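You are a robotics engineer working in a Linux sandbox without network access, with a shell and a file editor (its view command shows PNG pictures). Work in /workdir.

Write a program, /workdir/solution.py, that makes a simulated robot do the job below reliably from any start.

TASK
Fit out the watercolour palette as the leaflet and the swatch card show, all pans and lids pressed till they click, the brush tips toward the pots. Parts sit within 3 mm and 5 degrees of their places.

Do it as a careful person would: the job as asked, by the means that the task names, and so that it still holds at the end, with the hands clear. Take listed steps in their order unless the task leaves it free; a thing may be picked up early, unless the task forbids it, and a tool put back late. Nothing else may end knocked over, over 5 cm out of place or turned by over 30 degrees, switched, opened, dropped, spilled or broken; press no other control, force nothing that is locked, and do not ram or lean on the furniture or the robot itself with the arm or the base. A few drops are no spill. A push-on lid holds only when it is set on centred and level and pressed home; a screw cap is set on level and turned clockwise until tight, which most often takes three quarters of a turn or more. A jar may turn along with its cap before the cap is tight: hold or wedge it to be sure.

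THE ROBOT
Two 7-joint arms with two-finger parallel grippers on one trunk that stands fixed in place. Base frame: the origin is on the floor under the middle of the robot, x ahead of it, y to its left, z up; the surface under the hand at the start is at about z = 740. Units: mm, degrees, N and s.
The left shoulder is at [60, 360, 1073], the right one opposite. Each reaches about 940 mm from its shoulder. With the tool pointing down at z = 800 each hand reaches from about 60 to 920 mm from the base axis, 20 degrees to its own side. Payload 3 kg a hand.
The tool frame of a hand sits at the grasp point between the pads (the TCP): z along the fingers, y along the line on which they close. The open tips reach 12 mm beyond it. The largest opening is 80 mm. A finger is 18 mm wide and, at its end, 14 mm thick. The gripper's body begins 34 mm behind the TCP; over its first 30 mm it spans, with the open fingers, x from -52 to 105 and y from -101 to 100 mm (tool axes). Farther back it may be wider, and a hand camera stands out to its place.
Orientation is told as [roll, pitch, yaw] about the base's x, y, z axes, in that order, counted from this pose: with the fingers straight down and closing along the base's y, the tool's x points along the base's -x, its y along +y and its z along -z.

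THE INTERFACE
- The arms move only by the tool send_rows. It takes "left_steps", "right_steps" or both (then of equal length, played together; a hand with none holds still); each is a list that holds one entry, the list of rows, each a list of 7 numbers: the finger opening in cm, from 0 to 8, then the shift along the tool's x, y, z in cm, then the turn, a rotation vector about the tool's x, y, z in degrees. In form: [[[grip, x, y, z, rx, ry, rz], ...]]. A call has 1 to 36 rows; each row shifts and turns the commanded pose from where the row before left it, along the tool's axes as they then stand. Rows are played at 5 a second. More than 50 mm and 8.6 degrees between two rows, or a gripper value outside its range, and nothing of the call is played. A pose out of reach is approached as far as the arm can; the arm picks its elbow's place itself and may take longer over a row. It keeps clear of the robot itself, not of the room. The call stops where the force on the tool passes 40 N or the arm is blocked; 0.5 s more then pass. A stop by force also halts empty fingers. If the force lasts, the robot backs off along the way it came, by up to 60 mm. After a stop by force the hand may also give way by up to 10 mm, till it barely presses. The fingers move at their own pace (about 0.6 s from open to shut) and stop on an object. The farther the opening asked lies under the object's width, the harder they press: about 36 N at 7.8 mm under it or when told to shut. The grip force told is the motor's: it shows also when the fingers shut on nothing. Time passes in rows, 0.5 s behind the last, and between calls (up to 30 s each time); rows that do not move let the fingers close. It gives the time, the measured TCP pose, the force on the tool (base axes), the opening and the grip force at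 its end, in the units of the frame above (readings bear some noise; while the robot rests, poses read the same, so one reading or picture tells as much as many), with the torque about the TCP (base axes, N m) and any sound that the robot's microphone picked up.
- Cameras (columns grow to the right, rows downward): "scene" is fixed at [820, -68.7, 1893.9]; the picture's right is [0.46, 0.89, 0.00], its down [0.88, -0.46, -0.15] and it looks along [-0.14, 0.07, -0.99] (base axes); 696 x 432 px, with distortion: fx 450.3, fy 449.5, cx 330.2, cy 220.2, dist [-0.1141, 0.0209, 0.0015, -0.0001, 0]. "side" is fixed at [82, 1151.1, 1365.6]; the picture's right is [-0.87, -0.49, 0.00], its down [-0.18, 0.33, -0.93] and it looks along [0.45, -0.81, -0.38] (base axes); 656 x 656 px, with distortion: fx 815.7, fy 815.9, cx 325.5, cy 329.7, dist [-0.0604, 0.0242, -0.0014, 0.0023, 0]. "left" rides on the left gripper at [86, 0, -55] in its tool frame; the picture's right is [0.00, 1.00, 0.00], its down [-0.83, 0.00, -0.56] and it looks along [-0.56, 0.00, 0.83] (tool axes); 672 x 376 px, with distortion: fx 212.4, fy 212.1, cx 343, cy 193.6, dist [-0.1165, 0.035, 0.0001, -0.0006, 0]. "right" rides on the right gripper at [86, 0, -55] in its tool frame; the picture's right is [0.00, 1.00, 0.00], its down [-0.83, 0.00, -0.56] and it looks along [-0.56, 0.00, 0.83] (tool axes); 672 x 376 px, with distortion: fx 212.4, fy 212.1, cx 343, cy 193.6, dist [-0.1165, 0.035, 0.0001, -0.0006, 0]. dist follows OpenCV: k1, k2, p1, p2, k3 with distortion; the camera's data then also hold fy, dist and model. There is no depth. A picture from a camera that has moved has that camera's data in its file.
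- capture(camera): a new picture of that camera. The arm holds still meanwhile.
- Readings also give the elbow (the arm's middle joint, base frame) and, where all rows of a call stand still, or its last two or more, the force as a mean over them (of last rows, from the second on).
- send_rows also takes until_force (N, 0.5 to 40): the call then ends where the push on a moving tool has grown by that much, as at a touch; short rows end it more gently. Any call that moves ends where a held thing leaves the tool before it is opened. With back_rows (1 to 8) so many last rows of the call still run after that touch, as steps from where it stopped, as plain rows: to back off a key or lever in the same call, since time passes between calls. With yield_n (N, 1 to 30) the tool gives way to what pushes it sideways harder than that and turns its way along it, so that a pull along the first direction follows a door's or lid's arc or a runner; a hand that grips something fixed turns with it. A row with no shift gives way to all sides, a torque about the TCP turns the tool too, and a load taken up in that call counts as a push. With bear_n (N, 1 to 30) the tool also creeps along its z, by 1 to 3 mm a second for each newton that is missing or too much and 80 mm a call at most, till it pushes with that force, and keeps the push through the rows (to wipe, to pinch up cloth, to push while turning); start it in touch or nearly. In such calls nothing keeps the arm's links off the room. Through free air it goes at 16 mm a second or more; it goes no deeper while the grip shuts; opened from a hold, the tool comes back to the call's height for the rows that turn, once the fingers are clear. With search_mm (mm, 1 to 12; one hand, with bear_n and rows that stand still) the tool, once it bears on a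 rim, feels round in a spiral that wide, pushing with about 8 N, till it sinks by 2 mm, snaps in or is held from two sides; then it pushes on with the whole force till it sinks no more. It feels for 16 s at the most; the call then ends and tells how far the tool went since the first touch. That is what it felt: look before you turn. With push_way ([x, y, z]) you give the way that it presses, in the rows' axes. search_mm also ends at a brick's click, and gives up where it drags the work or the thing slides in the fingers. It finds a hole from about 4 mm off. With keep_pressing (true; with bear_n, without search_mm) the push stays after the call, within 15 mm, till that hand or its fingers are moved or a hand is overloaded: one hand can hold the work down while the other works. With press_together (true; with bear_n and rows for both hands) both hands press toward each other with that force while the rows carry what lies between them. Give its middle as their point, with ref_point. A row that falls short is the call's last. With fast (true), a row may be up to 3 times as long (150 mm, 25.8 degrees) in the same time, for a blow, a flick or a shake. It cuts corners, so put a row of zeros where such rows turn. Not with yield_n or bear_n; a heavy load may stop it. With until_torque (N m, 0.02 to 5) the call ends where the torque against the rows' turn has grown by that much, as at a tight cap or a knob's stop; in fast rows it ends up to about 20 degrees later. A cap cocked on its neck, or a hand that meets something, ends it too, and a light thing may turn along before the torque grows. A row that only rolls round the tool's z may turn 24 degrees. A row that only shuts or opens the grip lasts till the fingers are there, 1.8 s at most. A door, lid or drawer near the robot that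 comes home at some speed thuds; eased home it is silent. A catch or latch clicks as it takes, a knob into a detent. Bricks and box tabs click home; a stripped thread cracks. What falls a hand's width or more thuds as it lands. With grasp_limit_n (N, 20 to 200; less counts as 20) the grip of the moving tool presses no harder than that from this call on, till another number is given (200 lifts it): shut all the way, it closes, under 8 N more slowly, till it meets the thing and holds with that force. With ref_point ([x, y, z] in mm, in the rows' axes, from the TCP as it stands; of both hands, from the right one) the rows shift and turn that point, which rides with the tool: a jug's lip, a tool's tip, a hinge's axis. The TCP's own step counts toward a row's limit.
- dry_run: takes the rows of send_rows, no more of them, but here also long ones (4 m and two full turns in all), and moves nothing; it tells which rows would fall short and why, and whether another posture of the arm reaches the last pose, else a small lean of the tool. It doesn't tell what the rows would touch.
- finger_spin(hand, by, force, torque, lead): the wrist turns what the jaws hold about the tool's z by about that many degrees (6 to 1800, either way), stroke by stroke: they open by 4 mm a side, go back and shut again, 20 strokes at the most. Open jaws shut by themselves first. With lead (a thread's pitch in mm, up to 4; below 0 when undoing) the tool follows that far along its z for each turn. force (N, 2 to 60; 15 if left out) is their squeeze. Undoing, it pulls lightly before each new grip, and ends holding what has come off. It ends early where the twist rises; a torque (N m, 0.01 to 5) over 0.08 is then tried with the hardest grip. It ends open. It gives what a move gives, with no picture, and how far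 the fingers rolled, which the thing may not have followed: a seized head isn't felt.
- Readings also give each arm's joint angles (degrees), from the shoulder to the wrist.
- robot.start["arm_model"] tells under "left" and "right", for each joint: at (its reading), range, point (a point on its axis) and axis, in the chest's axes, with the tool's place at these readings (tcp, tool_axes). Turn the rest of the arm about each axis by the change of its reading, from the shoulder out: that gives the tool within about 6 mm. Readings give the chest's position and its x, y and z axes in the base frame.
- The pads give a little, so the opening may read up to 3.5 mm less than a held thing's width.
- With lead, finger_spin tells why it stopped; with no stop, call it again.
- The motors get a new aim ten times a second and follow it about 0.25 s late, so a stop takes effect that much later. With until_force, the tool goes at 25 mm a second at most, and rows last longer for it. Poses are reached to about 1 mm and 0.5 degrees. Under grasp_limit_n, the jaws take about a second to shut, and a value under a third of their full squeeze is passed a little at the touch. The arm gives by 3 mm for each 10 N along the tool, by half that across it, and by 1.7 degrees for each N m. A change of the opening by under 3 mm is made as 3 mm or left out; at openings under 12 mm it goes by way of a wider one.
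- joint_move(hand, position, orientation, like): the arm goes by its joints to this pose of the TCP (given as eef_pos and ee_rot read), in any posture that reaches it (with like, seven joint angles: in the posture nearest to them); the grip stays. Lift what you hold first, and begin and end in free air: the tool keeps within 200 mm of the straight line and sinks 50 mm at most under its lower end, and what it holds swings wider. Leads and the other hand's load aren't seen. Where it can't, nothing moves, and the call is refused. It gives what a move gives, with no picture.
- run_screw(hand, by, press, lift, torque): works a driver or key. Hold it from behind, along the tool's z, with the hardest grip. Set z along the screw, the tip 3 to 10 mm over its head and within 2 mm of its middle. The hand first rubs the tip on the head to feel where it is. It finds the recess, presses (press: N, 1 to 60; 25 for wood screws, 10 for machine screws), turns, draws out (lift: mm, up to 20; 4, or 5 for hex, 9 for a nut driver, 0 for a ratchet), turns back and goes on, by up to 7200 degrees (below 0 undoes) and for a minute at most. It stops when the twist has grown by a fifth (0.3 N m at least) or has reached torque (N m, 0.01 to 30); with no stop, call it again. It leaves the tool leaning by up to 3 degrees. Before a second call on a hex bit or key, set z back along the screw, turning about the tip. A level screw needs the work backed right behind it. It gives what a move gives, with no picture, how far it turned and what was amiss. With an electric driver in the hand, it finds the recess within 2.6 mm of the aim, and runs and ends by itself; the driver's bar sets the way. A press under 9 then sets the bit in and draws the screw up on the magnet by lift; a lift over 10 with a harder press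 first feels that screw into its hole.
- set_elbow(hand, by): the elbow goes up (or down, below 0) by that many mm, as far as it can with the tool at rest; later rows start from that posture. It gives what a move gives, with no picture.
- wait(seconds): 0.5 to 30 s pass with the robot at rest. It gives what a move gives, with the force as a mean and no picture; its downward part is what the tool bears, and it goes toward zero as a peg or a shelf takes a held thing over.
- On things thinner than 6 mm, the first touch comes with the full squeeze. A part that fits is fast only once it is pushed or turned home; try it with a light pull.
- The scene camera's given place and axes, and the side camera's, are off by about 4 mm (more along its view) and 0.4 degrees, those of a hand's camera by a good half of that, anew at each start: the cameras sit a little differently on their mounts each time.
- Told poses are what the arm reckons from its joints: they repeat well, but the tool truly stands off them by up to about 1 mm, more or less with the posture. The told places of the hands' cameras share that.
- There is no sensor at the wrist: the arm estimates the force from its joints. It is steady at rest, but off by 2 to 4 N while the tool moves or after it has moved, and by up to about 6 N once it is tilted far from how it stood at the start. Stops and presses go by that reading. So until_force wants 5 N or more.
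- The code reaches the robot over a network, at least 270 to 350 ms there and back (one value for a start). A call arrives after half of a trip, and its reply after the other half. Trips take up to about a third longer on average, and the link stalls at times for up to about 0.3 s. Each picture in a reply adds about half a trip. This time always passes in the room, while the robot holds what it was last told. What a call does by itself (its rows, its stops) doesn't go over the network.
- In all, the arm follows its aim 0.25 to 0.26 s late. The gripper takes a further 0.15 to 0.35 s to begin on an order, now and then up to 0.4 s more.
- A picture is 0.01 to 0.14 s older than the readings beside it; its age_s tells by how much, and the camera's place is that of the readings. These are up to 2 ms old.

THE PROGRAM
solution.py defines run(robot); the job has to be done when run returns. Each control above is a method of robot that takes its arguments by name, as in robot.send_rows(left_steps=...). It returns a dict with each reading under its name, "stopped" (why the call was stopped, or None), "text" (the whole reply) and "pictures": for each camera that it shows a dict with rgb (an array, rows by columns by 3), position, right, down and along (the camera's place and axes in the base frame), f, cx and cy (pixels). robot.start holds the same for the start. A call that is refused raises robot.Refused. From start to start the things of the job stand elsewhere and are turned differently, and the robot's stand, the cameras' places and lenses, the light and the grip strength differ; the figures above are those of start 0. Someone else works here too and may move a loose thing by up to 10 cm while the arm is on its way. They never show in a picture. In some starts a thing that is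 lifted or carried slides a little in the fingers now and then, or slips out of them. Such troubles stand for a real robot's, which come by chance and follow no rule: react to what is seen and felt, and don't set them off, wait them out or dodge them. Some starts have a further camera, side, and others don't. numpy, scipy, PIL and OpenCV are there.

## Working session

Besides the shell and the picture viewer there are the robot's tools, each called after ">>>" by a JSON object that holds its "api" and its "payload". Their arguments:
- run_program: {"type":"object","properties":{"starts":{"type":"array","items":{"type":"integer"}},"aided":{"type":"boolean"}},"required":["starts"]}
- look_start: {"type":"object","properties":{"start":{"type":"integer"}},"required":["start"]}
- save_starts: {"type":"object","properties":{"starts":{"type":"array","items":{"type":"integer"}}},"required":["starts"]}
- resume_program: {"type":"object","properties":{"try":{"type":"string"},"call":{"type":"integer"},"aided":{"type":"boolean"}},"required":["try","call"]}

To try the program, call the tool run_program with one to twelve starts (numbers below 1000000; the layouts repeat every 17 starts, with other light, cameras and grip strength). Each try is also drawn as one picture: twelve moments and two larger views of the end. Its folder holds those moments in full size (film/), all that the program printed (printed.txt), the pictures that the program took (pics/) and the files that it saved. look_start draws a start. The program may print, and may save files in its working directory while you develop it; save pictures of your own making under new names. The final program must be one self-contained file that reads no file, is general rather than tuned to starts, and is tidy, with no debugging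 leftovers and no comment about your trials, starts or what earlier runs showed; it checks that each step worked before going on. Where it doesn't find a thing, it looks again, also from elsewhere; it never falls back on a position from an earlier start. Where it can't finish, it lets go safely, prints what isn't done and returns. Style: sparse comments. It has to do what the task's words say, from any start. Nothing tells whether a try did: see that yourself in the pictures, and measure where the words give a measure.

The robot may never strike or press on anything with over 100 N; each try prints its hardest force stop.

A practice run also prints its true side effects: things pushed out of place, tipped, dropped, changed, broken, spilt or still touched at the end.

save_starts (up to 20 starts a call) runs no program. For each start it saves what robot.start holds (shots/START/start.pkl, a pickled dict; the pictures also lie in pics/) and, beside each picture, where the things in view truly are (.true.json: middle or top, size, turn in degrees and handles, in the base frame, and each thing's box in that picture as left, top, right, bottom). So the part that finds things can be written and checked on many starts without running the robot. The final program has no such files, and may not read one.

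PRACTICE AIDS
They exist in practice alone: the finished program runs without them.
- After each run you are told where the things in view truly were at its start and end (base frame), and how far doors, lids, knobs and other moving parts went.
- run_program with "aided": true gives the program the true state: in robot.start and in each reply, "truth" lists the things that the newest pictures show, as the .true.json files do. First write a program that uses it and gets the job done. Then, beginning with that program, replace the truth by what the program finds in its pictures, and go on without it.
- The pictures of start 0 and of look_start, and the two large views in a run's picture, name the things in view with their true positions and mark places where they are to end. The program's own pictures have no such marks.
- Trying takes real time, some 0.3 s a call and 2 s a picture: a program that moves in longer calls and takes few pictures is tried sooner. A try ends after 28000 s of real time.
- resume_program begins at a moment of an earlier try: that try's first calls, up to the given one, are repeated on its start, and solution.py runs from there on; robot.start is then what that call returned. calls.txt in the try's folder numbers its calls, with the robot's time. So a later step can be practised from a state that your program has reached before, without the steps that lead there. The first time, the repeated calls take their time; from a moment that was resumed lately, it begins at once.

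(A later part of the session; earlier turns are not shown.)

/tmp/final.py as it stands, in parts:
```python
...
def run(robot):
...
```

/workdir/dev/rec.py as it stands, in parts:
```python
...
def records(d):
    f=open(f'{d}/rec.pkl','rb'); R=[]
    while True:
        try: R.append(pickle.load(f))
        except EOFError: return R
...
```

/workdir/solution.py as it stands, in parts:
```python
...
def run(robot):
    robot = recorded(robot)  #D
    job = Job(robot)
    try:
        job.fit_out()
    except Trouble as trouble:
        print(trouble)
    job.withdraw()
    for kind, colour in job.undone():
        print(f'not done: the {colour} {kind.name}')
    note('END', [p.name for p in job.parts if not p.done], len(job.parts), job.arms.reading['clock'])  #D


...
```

```bash
cd /workdir && cp -r src /tmp/src_ctx8a && grep -nE '^.{121,}$' src/*.py | grep -v '#D$' | sed 's/^src\///; s/_[a-z]*\.py//' ; which black ruff autopep8 yapf 2>/dev/null
```

```text
1:37:    (0.62, 0.47, -0.93), (0.62, 0.0, -0.98), (0.44, -0.72, -0.79), (0.6, -0.04, 0.23), (-0.09, -0.59, 0.13), (-0.7, -0.39, 0.32),
1:38:    (-0.85, 0.12, 0.07), (-0.48, 0.12, -0.73), (0.45, 0.26, -0.11), (-0.08, -0.45, -0.76), (0.02, 0.02, 0.04), (-0.69, -0.73, -0.77)])))
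1:81:    """Rows of an outline: point, tangent, the side from which it shows (1 outer, -1 inner), its brighter side (1 inner)."""
1:94:    return polygon([(x + i * width / 2, y + j * length / 2, z) for i, j in ((-1, -1), (1, -1), (1, 1), (-1, 1))], spacing, facing, bright)
1:99:    return np.array([(x + radius * c, y + radius * s, z, -s, c, 0, facing, bright) for c, s in zip(np.cos(angles), np.sin(angles))])
1:118:        side = [(-70.5, 2.7 * s, 5), (-55, 5 * s, 5), (53, 5 * s, 5), (78, 4.3 * s, 5), (88, 4.8 * s, 5), (106, 0.5 * s, 5)]
1:158:# From afar the metal walls show dark against the plate; close up, glare and shadows leave only their top edges to go by.
1:163:    np.vstack([rectangle(0, 0, 12, 18, 28.1, 1.2, -1), rectangle(0, 0, 9.8, 18, 28.1, 1.2, 1), rectangle(0, 0, 0, 19, 29, 2.5, 1)]),
1:178:    box((-70.7, 107.5), (-5, 5), (0, 10)), box(range(-55, 50, 5), (-2, 2), (9,)), box(range(70, 125, 5), (-16, 16), (-REST,)),
2:6:        hulls.append(np.vstack([box((-10, 10), (y + 6 * s, y + 16 * s), (0,)), box((-12, 12), (y + 10 * s, y + 28 * s), (-22,))]))
2:100:        self.edges, self.colour, self.weight = np.zeros(shape + (2,), np.float32), np.zeros(shape + (3,), np.float32), np.zeros(shape, np.float32)
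2:117:        edges = np.stack([(gx * gx - gy * gy).mean(2), (2 * gx * gy).mean(2)], -1) * glare_gain(np.exp(image.mean(2)) - 14)[..., None] ** 2
2:139:        return -self.mean(self.edges[..., 0], points, np.cos(doubled)) - self.mean(self.edges[..., 1], points, np.sin(doubled))
3:8:        facing = outline[:, 6] * np.einsum('ij,ij->i', np.cross(tangents, axes_of(pose)[:, 2]), rays) / np.linalg.norm(rays, axis=1)
3:46:        offsets = self.offsets[best] + self.STEP * np.clip((after - before) / (4 * at - 2 * before - 2 * after + 1e-9), -0.5, 0.5)
3:54:    slopes = np.stack([np.concatenate(shifts(values + 0.02 * np.eye(len(values))[i])) - np.concatenate(base) for i in free], 1) / 0.02
3:62:        change = np.linalg.solve(weighted @ slopes + np.diag(stiffness), weighted @ (offsets - base) + stiffness * (prior - values)[free])
3:71:    Spread tells how far each number of the pose may be off. Search is a range along the thing's x and y, and of its yaw,
3:80:        steps = box(*(np.linspace(-r, r, 1 + 2 * int(np.ceil(r * k / fine))) for r, k in zip(search, (1, 1, np.radians(size)))))
3:84:            pixels = view.focal[0] / np.linalg.norm(view.origin - pose[:3]) * (max(search[:2]) + np.radians(size * search[2]))
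4:11:        best, which = (score, np.full(score.shape, yaw, np.float32)) if best is None else (np.maximum(best, score), np.where(score > best, yaw, which))
4:35:    """Pairs of points in a stand's face, the first paler than the second: those above each other, those side by side."""
4:37:    above = [((y, up + 6 * way), (y, up - 8 * way)) for y in np.linspace(-0.46, 0.46, 9) * width for up, way in ((0, 1), (length, -1))]
4:38:    beside = [((s * (width / 2 - 5), up), (s * (width / 2 + 8), up)) for s in (-1, 1) for up in np.linspace(0.1, 0.9, 6) * length]
4:44:    return [pairs[..., :1] * [0, 1, 0] + pairs[..., 1:] * SLOPE + 2 * UP for pairs in (np.array(above), np.array(beside))]
4:63:        means = [np.mean([np.nansum(np.clip(seen(a) - seen(b), -0.12, 0.12), 0) for a, b in pairs @ turn(yaw).T], 0) for pairs in groups]
4:119:    off = np.log(colour + 14) - np.median(table, 0) - wash * (tints + 0.5 * (1 - wash) * (tints.max(2, keepdims=True) > 0.3))
4:120:    misfit = (3 * off.var(2) / (0.05 + 0.15 * uneven + 0.04 * glare) ** 2 + 2 * np.log1p((off.mean(2) / (0.1 + uneven)) ** 2)
4:155:        pose, share = fit(near, kind.outline, pose, (2, 2, 0, turning, 0, 0), (8 if kind is BRUSH else 3, 3, turning / 2))
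5:22:    """The yaw at which the last joint stands in the middle of its range. A stance is the TCP's place, yaw, lean and roll."""
5:46:    marks = np.cumsum([0, *np.maximum(np.linalg.norm(steps[:, :3], axis=1) / pace, np.linalg.norm(steps[:, 3:], axis=1) / 7.8)])
5:142:            self.reading = self.robot.joint_move(hand=hand, position=parked(hand)[:3].tolist(), orientation=[0, 0, 0], like=like)
6:3:    points = [box(np.linspace(-32, 32, 5), np.linspace(-101, 101, 15), (-34,)), box((-32, 32), (-101, -50, 50, 101), (-110,)),
6:4:              box((70, 88, 106), (-18, 0, 18), (-40, -90)), box((-52,), (-20, 0, 20), (-45, -110)), rings(-150, 65), rings(-260, 65)]
6:36:    return [block(pose, (x + depth) / 2 + 20, 0, (depth - x) / 2 + 20, width / 2, min(x + 5, depth) / np.tan(0.5) + 4, 3)
6:44:    beside = np.hypot(np.maximum(np.abs(dx * c + dy * s) - blocks[:, 3], 0), np.maximum(np.abs(dy * c - dx * s) - blocks[:, 4], 0))
6:68:    """The stances of a way from over start to over goal, in reach and just high enough for the points to clear everything."""
6:71:        corners = np.array([start, drawn_in(hand, start, radius), drawn_in(hand, goal, radius), goal]) * (1, 1, 0, 1, 1, 1)
6:79:        ways.append((stances[:, 2].max() + detour + 100 * sum(strain(hand, stance) == np.inf for stance in stances), stances))
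6:101:        return (self.hand, self.lean, self.roll) == (other.hand, other.lean, other.roll) and abs(wrap(self.turn - other.turn)) < 40
6:111:    """Each way to take a part where it lies, with its cost. Crosswise lets in those with which it cannot be put in its place."""
6:115:    for hand, turned, lean, roll, (gap, higher) in product(HANDS, turns, leans, (0, 8, -8, 16, -16) if kind is BRUSH else (0,), cramped):
6:116:        grasp = Grasp(hand, turned, lean, roll, 2 * kind.body[:, 0 if kind.period == 180 and turned % 180 else 1].max(), gap, higher)
6:125:    return np.array([*(pose[:3] + UP * height - 17 * tool_axes(pose[3] + turned, lean, 0)[:, 2]), pose[3] + turned, lean, 0])
6:149:            puts[yaw] = awkwardness(hand, stance, put.width + kind.release, blocks) + aside / 40 + 5 * missed, unwound(hand, stance)[3]
6:166:                    and awkwardness(grasp.hand, replace(grasp, roll=0, higher=0).stance(kind, pose), grasp.width + OPEN, blocks) < 5):
6:171:    """A grasp that brings a part to its place or rolls it over, or else takes it to a spot from which another grasp does."""
7:31:            if np.linalg.norm(self.arms.stance(each) - parked(each)) > 20 if each != hand else self.arms.twisted(hand) and not load:
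7:49:        """A view of a place, from as near to that yaw and lean as a hand can get. At the least lean it is from straight above."""
7:66:        return [view for yaw, slant in ((-70, 10), (0, -20), (70, 10)) for view in self.look_at(place, 160, yaw, slant=slant)]
7:127:        """Its pose in these views, with the height and tilt that take up their errors. Pans stand in for the wells they hide."""
7:166:        """Adds the lacking parts that these views show on a piece of the table; fallen ones may lie anyhow, and on anything."""
7:183:            found = [(score, part) for score, part in found if score > (0.85 if sure else 0.4) and not self.clashes(part)]
7:202:        scores = [share - 0.05 * part.misfits()[wanted].min() - self.doubt(part, views) for share, part in zip(shares, rivals)]
7:214:        """Wells, clips and seated pans look like fallen pans; but they lie square, and a fallen thing hides what is behind it."""
7:242:        """Fits a part anew. Returns the share of its outline that the pictures bear out, or 0 where that is too little."""
7:246:        pose, share = fit(views, part.kind.outline, part.pose, (2, 2, 4 * loose, turning, 8 * loose, 8 * loose), (search, search, turning))
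7:259:        costs = np.array([part.misfits() for part in parts]).reshape(len(parts), len(kind.places)) + [1e3 * (c in taken) for c in kind.places]
7:296:                self.take_in(self.look_round(place, 220), np.maximum(place - 170, LOW), np.minimum(place + 170, HIGH), fallen=True)
8:106:            pot, share = fit(clear, POT.outline[POT.outline[:, 2] > 0], raised(goal, POT.seat - LID.seat), (0.7, 0.7, 0, 0, 0, 0))
8:167:        stances = [np.array([*part.pose[:2], part.pose[2] + part.kind.height + 20, part.pose[3] + turned, 0, 0]) for turned in range(0, 360, 90)]
8:168:        hand, stance = min(product(HANDS, stances), key=lambda o: awkwardness(*o, 0, blocks) + np.linalg.norm(unwound(*o) - arms.stance(o[0])) / 200)
8:266:        """How far from its place these views, or else two closer ones, show the part; infinite if they do not show it."""
```

```bash
cd /workdir && cat dev/rec.py; echo ------; cat dev/t.py; echo ------; cat dev/survey.py; ls runs/020_start31/pics | head -8; head -c 600 runs/020_start31/calls.txt
```

```text
import pickle,sys,numpy as np
def records(d):
    f=open(f'{d}/rec.pkl','rb'); R=[]
    while True:
        try: R.append(pickle.load(f))
        except EOFError: return R
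if __name__=='__main__':
    R=records(sys.argv[1]); a,b=map(int,sys.argv[2:4])
    for n,name,kw,r in R[a:b+1]:
        if name!='send_rows': print(n,name); continue
        h='left' if 'left_steps' in kw else 'right'; rows=np.array(kw[h+'_steps'][0])
        print(n,h[0],len(rows),'g%.1f'%(rows[-1,0]*10),np.round(rows[:,1:4].sum(0)*10,1),{k:v for k,v in kw.items() if 'steps' not in k and k!='push_way'},r[h+'_eef_pos'],r[h+'_ee_rot'],'F',r[h+'_contact_force'],'w',r[h+'_width'],r[h+'_finger_force'],'t',r['clock'],[l[:200] for l in r['text'].split('\n') if not l.startswith(('left','right','clock','chest'))])
------
import sys, glob, pickle, json, time
sys.path.insert(0, '/workdir/dev')
for _f in sorted(glob.glob('/workdir/src/[0-9]*.py')): exec(compile(open(_f).read(), _f, 'exec'))
def save(n, im): cv2.imwrite(f'/workdir/v/{n}.png', np.ascontiguousarray(im[..., ::-1]) if im.ndim == 3 else im)
def tile(ims, cols):
    ims = list(ims)
    while len(ims) % cols: ims.append(np.zeros_like(ims[0]))
    return np.vstack([np.hstack(ims[i:i+cols]) for i in range(0, len(ims), cols)])
def rundir(n): return glob.glob(f'/workdir/runs/00[345]_start{n}')[0]
def oldviews(d, pat='*survey'):
    out = []
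    for f in sorted(glob.glob(f'{d}/snap_{pat}.pkl')):
        p = pickle.load(open(f, 'rb')); h = f.split('/')[-1].split('_')[2]; r = p['reading']
        tool = None if h == 'scene' else (np.array(r[h+'_eef_pos']), Rotation.from_euler('xyz', r[h+'_ee_rot'], degrees=True).as_matrix() @ DOWN)
        v = View(p, np.zeros(9), h, tool, r.get(h+'_width', 80)); out.append(v)
    return out
def truth(n):
    T = {}
    for f in glob.glob(f'/workdir/shots/{n % 17}/pics/*.true.json'):
        th = json.load(open(f))['things']
        if len(th) == 16:
            names = ['palette', 'blue pot', 'green pot', 'red brush', 'black brush'] + [c+' pan' for c in COLOURS[:11]]
            return {k: np.array(t['centre']+[t['yaw']]) for k, t in zip(names, th)}
def top(im): return np.ascontiguousarray(im[::-1, ::-1])
def unlog(c): return np.clip(np.exp(c)-14, 0, 255).astype(np.uint8)
def overlay(view, items, f=2, crop=None):
    im = cv2.resize(view.rgb, None, fx=f, fy=f, interpolation=cv2.INTER_CUBIC)
    allp = []
    for outline, pose in items:
        t = Trace(view, outline, pose, 3); w = t.nearest(t.shifts(pose), 1.5)[1] if len(t.rows) else []
        for (u, v), k in zip(t.pixels, w):
            cv2.circle(im, (int(((u+.5)*f-.5)*16), int(((v+.5)*f-.5)*16)), 14, (0, 255, 0) if k > .4 else (255, 0, 255), -1, cv2.LINE_AA, 4); allp.append((u, v))
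    if crop:
        c = (np.mean(allp, 0) if allp else np.array([336, 188]))*f
        im = cv2.getRectSubPix(im, (crop, crop), tuple(map(float, c)))
    return top(im)
C0 = np.array([-0.68,0.42,0.17,-0.06,-0.23,-0.15,0,0,0]); np.set_printoptions(suppress=True,linewidth=170,precision=2)
def fitshape(groups, make, g0, gspread, mount=None, mspread=np.zeros(6), rounds=3, pspread=(3,3,0,3,0,0)):
    """groups: list of (views, pose); make(g) -> outline. Fits geometry g, poses, mount."""
    n = len(g0); mount = C0 if mount is None else mount
    vals = np.concatenate([g0, mount] + [p for _, p in groups]).astype(float)
    spread = np.concatenate([gspread, mspread] + [pspread]*len(groups)); prior = vals.copy()
    for r in range(rounds):
        o = make(vals[:n]); tr = []
        for k, (vs, _) in enumerate(groups):
            for v in vs:
                v.remount(vals[n:n+6]); t = Trace(v, np.c_[o, np.arange(len(o))], vals[n+6+6*k:n+12+6*k], 4); t.k = k; tr.append(t)
        def sh(x):
            o = make(x[:n]); out = []
            for t in tr:
                t.view.remount(x[n:n+6]); t.points = o[t.outline[:, 7].astype(int), :3]; out.append(t.shifts(x[n+6+6*t.k:n+12+6*t.k]))
            return out
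        vals = settle(tr, sh, vals, prior, spread)
    s = sh(vals); fitshape.res = [(t, t.nearest(a, 1.5)[0]-a, t.nearest(a, 1.5)[1]) for t, a in zip(tr, s)]
    print('geom', np.round(vals[:n], 2), 'mount', np.round(vals[n:n+6], 2), 'q', np.round(np.mean(np.concatenate([r[2] for r in fitshape.res])), 3))
    return vals[:n], vals[n:n+6], vals[n+6:].reshape(-1, 6)
def rect(x,y,z,w,l,n1,n2,facing=0):
    c=[np.array((x+i*w/2,y+j*l/2,z)) for i,j in ((-1,-1),(1,-1),(1,1),(-1,1))]
    return np.vstack([edge(c[i-1],c[i],np.linalg.norm(c[i]-c[i-1])/(n2,n1)[i%2],facing) for i in range(4)])
def orth(v, pose, xs, ys, z, res=0.1):
    X, Y = np.meshgrid(np.arange(*xs, res), np.arange(*ys, res)[::-1])
    im = v.pick(v.rgb, v.project(placed(np.stack([X, Y, 0*X+z], -1), pose)), cv2.INTER_CUBIC).copy()
    for u in range(int(xs[0]), int(xs[1])+1):
        if u % 5 == 0: cv2.line(im, (int((u-xs[0])/res), 0), (int((u-xs[0])/res), 8 if u % 10 else 20), (255, 0, 0))
    for u in range(int(ys[0]), int(ys[1])+1):
        if u % 5 == 0: cv2.line(im, (0, int((ys[1]-u)/res)), (8 if u % 10 else 20, int((ys[1]-u)/res)), (255, 0, 0))
    return im
def startviews(n):
    s = pickle.load(open(f'/workdir/shots/{n}/start.pkl', 'rb')); out = []
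    for h in HANDS:
        out.append(View(s['pictures'][h], np.zeros(9), h, (np.array(s[h+'_eef_pos']), Rotation.from_euler('xyz', s[h+'_ee_rot'], degrees=True).as_matrix() @ DOWN)))
    return out
def rectify(views, pose, w, L, res=0.5, pad=10):
    Y, S_ = np.meshgrid(np.arange(w/2+pad, -w/2-pad, -res), np.arange(L+pad, -pad, -res))
    P = placed(np.stack([0*Y, Y, 0*Y+2], -1)+S_[..., None]*SLOPE, pose); acc = 0; ws = 1e-9
    nrm = turn(pose[3]) @ [-np.cos(.5), 0, np.sin(.5)]
    for v in views:
        px = v.project(P); d = v.origin-P; k = (v.focal[0]*np.maximum(d@nrm, 0)/(d**2).sum(-1))**6*v.sees(px)
        acc = acc+v.pick(v.image, px, cv2.INTER_CUBIC)*k[..., None]; ws = ws+k
    return np.clip(acc/ws[..., None], 0, 255).astype(np.uint8)
def note(*a): print(*a)
def note_call(*a): pass
from rec import records
def told_of(r,h): return np.array(r[h+'_eef_pos']),Rotation.from_euler('xyz',r[h+'_ee_rot'],degrees=True).as_matrix()@DOWN
def rundir2(k): return glob.glob(f'/workdir/runs/{k:03d}_start*')[0] if isinstance(k,int) else k
def picture_of(d,R,n,cam=None):
    cam=cam or R[n][2]['camera']; p=dict(R[n][3]['pictures'][cam])
    fs=sorted((f for f in glob.glob(f'{d}/pics/*.png') if '/000_' not in f),key=lambda f:int(f.split('/')[-1].split('_')[0])); k=sum(r[1]=='capture' for r in R[:n])
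    if 'resumed' in R[0][2]: k+=len(fs)-sum(r[1]=='capture' for r in R)
    p['rgb']=cv2.imread(fs[k] if n else f'{d}/pics/000_{cam}.png')[...,::-1].copy(); return p
def last_reading(R,n):
    while R[n][1] not in('send_rows','start'): n-=1
    return R[n][3]
def view_of(d,R,n,mount=np.zeros(9),wider=0):
    h=R[n][2]['camera']; r=last_reading(R,n); p,A=told_of(r,h)
    return View(picture_of(d,R,n),mount,h,(p+mount[6:],A),r[h+'_width']+wider)
import re
def nums(s): return np.array([float(x) for x in re.findall(r'-?\d+\.?\d*(?:e-?\d+)?', s)])
def loglines(d): return open(f'{d}/log.txt').read().split('\n')
def mounts_of(d):
    v = nums([l for l in loglines(d) if l.startswith('calibrated')][-1]); return dict(left=v[6:15], right=v[15:24])
def cview(d, R, n, M, wider=0, opening=None):
    h = R[n][2]['camera']; r = last_reading(R, n); _, A = told_of(r, h); pic = picture_of(d, R, n)
    tool = (np.array(pic['position'])-A@CAMERA+M[h][6:], A)
    v = View(pic, M[h], h, tool, (opening or r[h+'_width'])+wider); v.tool = tool; v.call = n; return v
KIND = {k.name: k for k in KINDS}
def episodes(d):
    out = []
    for l in loglines(d):
        w = l.split()
        if l.startswith('STEP'): out.append(dict(name=w[1]+' '+w[2], kind=KIND[w[2]], hand=re.search("'(left|right)'", l)[1], g=nums(l.split("',")[1]), looks=[], lines=[]))
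        if not out: continue
        e = out[-1]; e['lines'].append(l)
        if l.startswith('    confirm') and ',' in l and 'pre' not in e: e['pre'] = nums(l.split(']')[0])[-2:].astype(int); e['pose'] = pose_at(*nums(l.split(']')[1])[:4])
        if l.startswith('    gripped'): e['offset'] = nums(l.split('offset')[1]); e['want'] = 1
        if l.startswith('      slack') and e.pop('want', 0): e['post'] = int(w[2])
        if l.startswith('    in hand'): e['looks'].append(int(w[2]))
    return out
------
exec(open('/workdir/dev/t.py').read())
def survey_of(d):
    """A bench as it stood just before take_in, with the views."""
    L=loglines(d); R=records(d); M=mounts_of(d)
    end=next(i for i,l in enumerate(L) if l.startswith('  seen'))
    calls=[int(l.split()[2]) for l in L[:end] if l.startswith('      slack') and l.split()[2]!='0']
    vs=[cview(d,R,c,M) for c in calls]
    b=object.__new__(Bench); b.parts=[]; b.stands=[]; b.fixtures=[block(pose_at(0,0),0,0,5000,5000,0)]; b.phantoms=[]; b.leads=[]
    b.palette=nums([l for l in L if l.startswith('calibrated')][-1])[:6]
    for name,size in STANDS.items():
        p=nums([l for l in L[:end] if l.startswith(name+' [')][-1])[:6]; b.stands.append(placed(stand_corners(*size),p)); b.fixtures+=stand_blocks(p,*size)
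    return b,vs
000_left.json
000_left.png
000_right.json
000_right.png
000_scene.json
000_scene.png
000_side.json
000_side.png
1 1.9 s send_rows
2 3.6 s send_rows
3 4.9 s send_rows
4 5.3 s capture
5 7.3 s send_rows
6 7.7 s capture
7 10.3 s send_rows
8 10.6 s capture
9 12.7 s send_rows
10 13.0 s capture
11 15.1 s send_rows
12 18.1 s send_rows
13 18.5 s capture
14 20.5 s send_rows
15 20.8 s capture
16 23.4 s send_rows
17 23.8 s capture
18 25.9 s send_rows
19 26.3 s capture
20 28.6 s send_rows
21 28.9 s capture
22 38.2 s send_rows
23 38.6 s capture
24 43.3 s send_rows
25 43.6 s capture
26 47.1 s send_rows
27 47.5 s capture
28 49.5 s send_rows
29 54.9 s send_rows
30 58.4 s send_rows
31 58.8 s capture
32 60.3 s send_rows
3
```

```bash
cd /workdir && cat > dev/replay.py <<'E'
"""Feeds a run's recorded replies to a (final) build and reports the first call that differs."""
import sys, glob, pickle, time, cv2, numpy as np
sys.path.insert(0, '/workdir/dev')
from rec import records
class Differs(BaseException): pass
def same(a, b):
    if isinstance(a, dict): return a.keys() == b.keys() and all(same(a[k], b[k]) for k in a)
    if isinstance(a, str) or a is None: return a == b
    a, b = np.array(a, float), np.array(b, float)
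    return a.shape == b.shape and np.abs(a - b).max() < 0.02
class Robot:
    class Refused(Exception): pass
    def __init__(s, d):
        s.R = records(d); s.n = 0; s.k = 0
        s.fs = sorted((f for f in glob.glob(f'{d}/pics/*.png') if '/000_' not in f), key=lambda f: int(f.split('/')[-1].split('_')[0]))
        s.start = s.R[0][3]
        for c, p in s.start['pictures'].items(): p['rgb'] = cv2.imread(f'{d}/pics/000_{c}.png')[..., ::-1].copy()
    def __getattr__(s, name):
        def call(**kw):
            s.n += 1
            if s.n >= len(s.R): raise Differs(f'call {s.n} beyond the record')
            _, was, old, r = s.R[s.n]
            if was != name or not same(old, kw): raise Differs(f'call {s.n}: {was} {str(old)[:150]} -> {name} {str(kw)[:150]}')
            if name == 'capture':
                r['pictures'][kw['camera']]['rgb'] = cv2.imread(s.fs[s.k])[..., ::-1].copy(); s.k += 1
            return r
        return call
if __name__ == '__main__':
    g = {'__name__': 'solution'}
    import types; m = types.ModuleType('solution'); sys.modules['solution'] = m
    exec(compile(open(sys.argv[1]).read(), sys.argv[1], 'exec'), m.__dict__)
    for d in sys.argv[2:]:
        robot = Robot(d); t = time.process_time()
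        try: m.run(robot); print(d, 'same:', robot.n, 'of', len(robot.R) - 1, 'calls', round(time.process_time() - t), 's')
        except Differs as e: print(d, 'DIFFERS', e)
E
time python dev/replay.py /tmp/final.py runs/020_start31
```

```text
runs/020_start31 DIFFERS call 65: send_rows {'right_steps': [[[np.float64(3.0), -0.3569358592756317, 0.011412711917295567, -2.1796474998892372, 0.0, 0.0, 0.0], [np.float64(3.0), -0.3569358592756 -> send_rows {'right_steps': [[[np.float64(3.0), -0.3001659365266571, 0.009597543289475369, -1.8329789963664378, 8.680808991839816e-15, 0.0, 1.130089648418816e-14]
real	0m35.389s
user	0m35.697s
sys	0m0.883s
```

```bash
cd /workdir && cat > /tmp/r2.py <<'E'
import sys,types,numpy as np
sys.path.insert(0,'/workdir/dev')
import replay
old=replay.same
def same(a,b):
    if isinstance(a,dict):
        for k in a:
            if 'steps' in k and k in b:
                x,y=np.array(a[k],float),np.array(b[k],float)
                if x.shape!=y.shape: print(x.shape,y.shape,x[0].sum(0),y[0].sum(0))
                elif np.abs(x-y).max()>1e-9: print(R.n,np.abs(x-y).max())
    return old(a,b)
replay.same=same
m=types.ModuleType('solution'); sys.modules['solution']=m
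exec(compile(open('/tmp/final.py').read(),'f','exec'),m.__dict__)
R=replay.Robot('runs/020_start31')
try: m.run(R)
except replay.Differs as e: print('diff')
E
python /tmp/r2.py 2>&1 | tail -30; grep -n -A12 '^STEP' runs/020_start31/log.txt | head -40 | cut -c1-200
```

```text
(1, 7, 7) (1, 4, 7) [ 21.          -2.14161516   0.06847627 -13.077885     0.
   0.           0.        ] [ 1.20000000e+01 -9.00497810e-01  2.87926299e-02 -5.49893699e+00
  8.68080899e-15  0.00000000e+00  1.13008965e-14]
diff
74:STEP yellow pan 95.6 ('right', 270, 10, 0, 10.0, 0, 0, array([ 550.  , -180.  ,  740.  ,  151.84]))
75-      move left [789.3  386.96 920.   -89.8  -19.6    0.2 ] miss [ 0.2  -0.2  -0.01] [-0.03  0.1   0.09]
76-      move left [600. 540. 920.  -0.   0.   0.] miss [ 0.6  -0.24  0.99] [-0.4  0.2 -0.1]
77-      move right [ 823.96 -327.58  844.57   61.84   10.      0.  ] miss [ 0.35  0.45 -0.37] [-0.11  0.2  -0.06]
78-      slack right 53 [ 0.02 -0.46 -0.08] aim off [-0.25 -0.32  0.  ]
79-    confirm yellow pan [53] [ 824.03 -326.65  740.    155.45    0.      0.  ] moved [-0.7  -0.51  0.    3.61] 0.73
80-      move right [ 823.35 -328.14  798.     65.45   10.      0.  ] miss [ 0.38 -0.41 -0.35] [-0.03 -0.1  -0.15]
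81-      move right [ 823.35 -328.14  759.57   65.45   10.      0.  ] miss [ 0.48 -0.41 -0.22] [-0.03 -0.1  -0.15]
82-    gripped 18.9 33.9 offset [ 0.55  0.   13.46]
83-      move right [ 823.51 -328.28  826.76   65.5    10.03    0.  ] miss [-0.08 -0.37 -0.01] [-0.02 -0.17 -0.1 ]
84-      move right [ 549.15 -181.58  785.42   61.84   10.      0.  ] miss [ 0.08 -0.17 -0.97] [-0.13 -0.1  -0.16]
85-      move right [ 549.15 -181.58  767.35   61.84   10.      0.  ] miss [ 0.08  0.13 -0.7 ] [ 0.34 -0.2   0.23]
86-      bear 6 {} [ 550.33 -181.16  759.65   62.1    10.1     0.3 ] [1.0, 1.1, 5.9] False
--
89:STEP yellow pan 157.8 ('left', 0, 0, 0, 10.0, 0, 0, array([289.04, -13.15, 752.  , 204.43]))
90-      move right [ 549.4  -181.42  920.     62.      9.3     0.3 ] miss [-0.27 -0.63  0.45] [ 0.  -0.1 -0. ]
91-      move right [ 600. -540.  920.    0.    0.    0.] miss [-0.57 -1.16 -1.85] [-0.3 -0.1  0.2]
92-      move left [ 550.57 -179.77  843.2  -208.      0.      0.  ] miss [ 0.13 -0.37 -0.01] [-0.1 -0.2  0.1]
93-      slack left 68 [-0.42  0.02 -0.25] aim off [-0.14  0.12 -0.05]
94-    confirm yellow pan [68] [ 549.96 -178.66  740.   -209.67    0.      0.  ] moved [-0.61  1.11  0.   -1.67] 0.7
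95-      move left [ 549.96 -178.66  798.   -209.67    0.      0.  ] miss [0.81 0.08 0.05] [ 0.    0.1  -0.37]
96-      move left [ 549.96 -178.66  758.2  -209.67    0.      0.  ] miss [ 0.41  0.48 -0.35] [ 0.    0.1  -0.37]
97-    gripped 28.8 33.0 offset [-0.14  0.   11.85]
98-      slack left 73 [-0.7  -0.31 -0.1 ] aim off [ 0.09 -0.01  0.22]
99-    in hand 73 [1.63 0.21 0.  ] 0.68
100-    hue yellow yellow [ 0.1  -0.06 -1.28]
101-      move left [ 550.19 -178.51  785.04 -209.8    -0.1     0.  ] miss [-0.4   0.   -0.14] [-0. -0.  0.]
--
131:STEP yellow pan 234.2 ('left', 270, 0, 0, 10.0, 0, 0, array([ 400.  , -180.  ,  740.  ,   15.67]))
132-      move right [338.27 -44.62 920.    70.    10.    -0.1 ] miss [ 0.4  -0.3   0.18] [-0.08 -0.3   0.1 ]
133-      move right [ 600. -540.  920.    0.    0.    0.] miss [-0.33 -1.32 -1.82] [-0.3  0.1  0.2]
134-      move left [337.76 -43.54 857.89 -74.33   0.     0.  ] miss [-0.05  0.16 -1.43] [-0.1  -0.    0.27]
135-      slack left 97 [-0.38  0.2   0.05] aim off [-0.23  0.79 -0.47]
136-    confirm yellow pan [97] [337.62 -43.91 754.69  15.55  -1.05   3.93] moved [-0.14 -0.37  0.   -0.13] 0.75
137-      move left [337.62 -43.91 802.89 -74.45   0.     0.  ] miss [0.19 0.21 0.65] [ 0.1   0.2  -0.05]
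138-      move left [337.62 -43.91 772.89 -74.45   0.     0.  ] miss [ 0.69  0.01 -0.25] [ 0.    0.1  -0.05]
139-    gripped 18.7 32.6 offset [ 0.16 -0.   11.95]
140-      move left [337.85 -43.91 791.44 -74.44  -0.03  -0.  ] miss [ 0.36  0.11 -0.19] [ 0.    0.17 -0.04]
141-      move left [ 400.04 -180.15  783.98  -74.33    0.      0.  ] miss [ 0.47  0.65 -0.03] [0.   0.   0.07]
142-      move left [ 400.04 -180.15  765.95  -74.33    0.      0.  ] miss [0.17 0.15 0.29] [0.1  0.   0.07]
```

```bash
cd /workdir && diff <(grep -v '#D$' runs/020_start31/solution.py) /tmp/final.py | head -5; mkdir -p /tmp/rp && cd /tmp/rp && rm -f log.txt rec.pkl && sed 's/^    robot = recorded(robot)  #D$//' /workdir/solution.py > dev.py && python /workdir/dev/replay.py dev.py /workdir/runs/020_start31 | cut -c1-100; diff <(sed 's/None/0/' log.txt) <(head -95 /workdir/runs/020_start31/log.txt) | grep -v slack | cut -c1-170 | tail -30
```

```text
1598,1629d1597
< 
< 
< import pickle, time
< np.set_printoptions(suppress=True, linewidth=200, precision=2)
/workdir/runs/020_start31 DIFFERS call 65: send_rows {'right_steps': [[[np.float64(3.0), -0.35693585
25,26c25,26
< leaflet [796.11 -44.44 740.    -9.     0.     0.  ] 0.6065474914879224
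< card [811.56 337.34 740.     2.51   0.     0.  ] 0.7029182319849367
---
> leaflet [796.11 -44.44 740.    -9.     0.     0.  ] 0.6065474914879087
> card [811.56 337.34 740.     2.51   0.     0.  ] 0.7029182319849638
40c40
<       move right [379.23  -7.37 869.51 170.   -20.     0.  ] miss [0.14 0.37 0.39] [-0.  -0.1  0. ]
---
>       move right [379.23  -7.37 869.51 170.   -20.     0.  ] miss [0.14 0.37 0.39] [ 0.  -0.1 -0. ]
50c50
<       move right [760.71  -3.03 920.   149.9  -20.    -0.1 ] miss [ 0.2 -0.4 -0.5] [-0.   0.1 -0. ]
---
>       move right [760.71  -3.03 920.   149.9  -20.    -0.1 ] miss [ 0.2 -0.4 -0.5] [ 0.   0.1 -0. ]
88,89c88,95
<       move right [ 549.33 -181.46  787.39   62.      9.3     0.3 ] miss [0.2  0.1  0.26] [ 0. -0.  0.]
< STEP yellow pan 157.8 ('right', 0, 0, 0, 10.0, 0, 0, array([289.04, -13.15, 752.  , 204.43]))
---
>       move right [ 549.33 -181.46  787.39   62.      9.3     0.3 ] miss [0.2  0.1  0.26] [ 0. -0. -0.]
> STEP yellow pan 157.8 ('left', 0, 0, 0, 10.0, 0, 0, array([289.04, -13.15, 752.  , 204.43]))
>       move right [ 549.4  -181.42  920.     62.      9.3     0.3 ] miss [-0.27 -0.63  0.45] [ 0.  -0.1 -0. ]
>       move right [ 600. -540.  920.    0.    0.    0.] miss [-0.57 -1.16 -1.85] [-0.3 -0.1  0.2]
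>       move left [ 550.57 -179.77  843.2  -208.      0.      0.  ] miss [ 0.13 -0.37 -0.01] [-0.1 -0.2  0.1]
>     confirm yellow pan [68] [ 549.96 -178.66  740.   -209.67    0.      0.  ] moved [-0.61  1.11  0.   -1.67] 0.7
>       move left [ 549.96 -178.66  798.   -209.67    0.      0.  ] miss [0.81 0.08 0.05] [ 0.    0.1  -0.37]
```

```bash
cd /workdir && export OMP_NUM_THREADS=1 OPENBLAS_NUM_THREADS=1 && (python dev/replay.py /tmp/final.py runs/020_start31 runs/020_start32 | cut -c1-90 & python dev/replay.py /tmp/final.py runs/020_start30 runs/020_start33 | cut -c1-90; wait)
```

```text
orange pan: the orange pan is not in the hand
runs/020_start30 same: 496 of 496 calls 73 s
runs/020_start33 same: 449 of 449 calls 43 s
yellow pan: stopped in row 11 (left hand): the held thing left the tool; the commanded pos
yellow pan: the yellow pan is not in the hand
green pot: stopped in row 12 (right hand): the held thing left the tool; the commanded pos
green pot: the green pot is not in the hand
green pot: stopped in row 4 (left hand): the force on the tool changed by as much as was a
runs/020_start31 same: 582 of 582 calls 74 s
runs/020_start32 same: 453 of 453 calls 54 s
```

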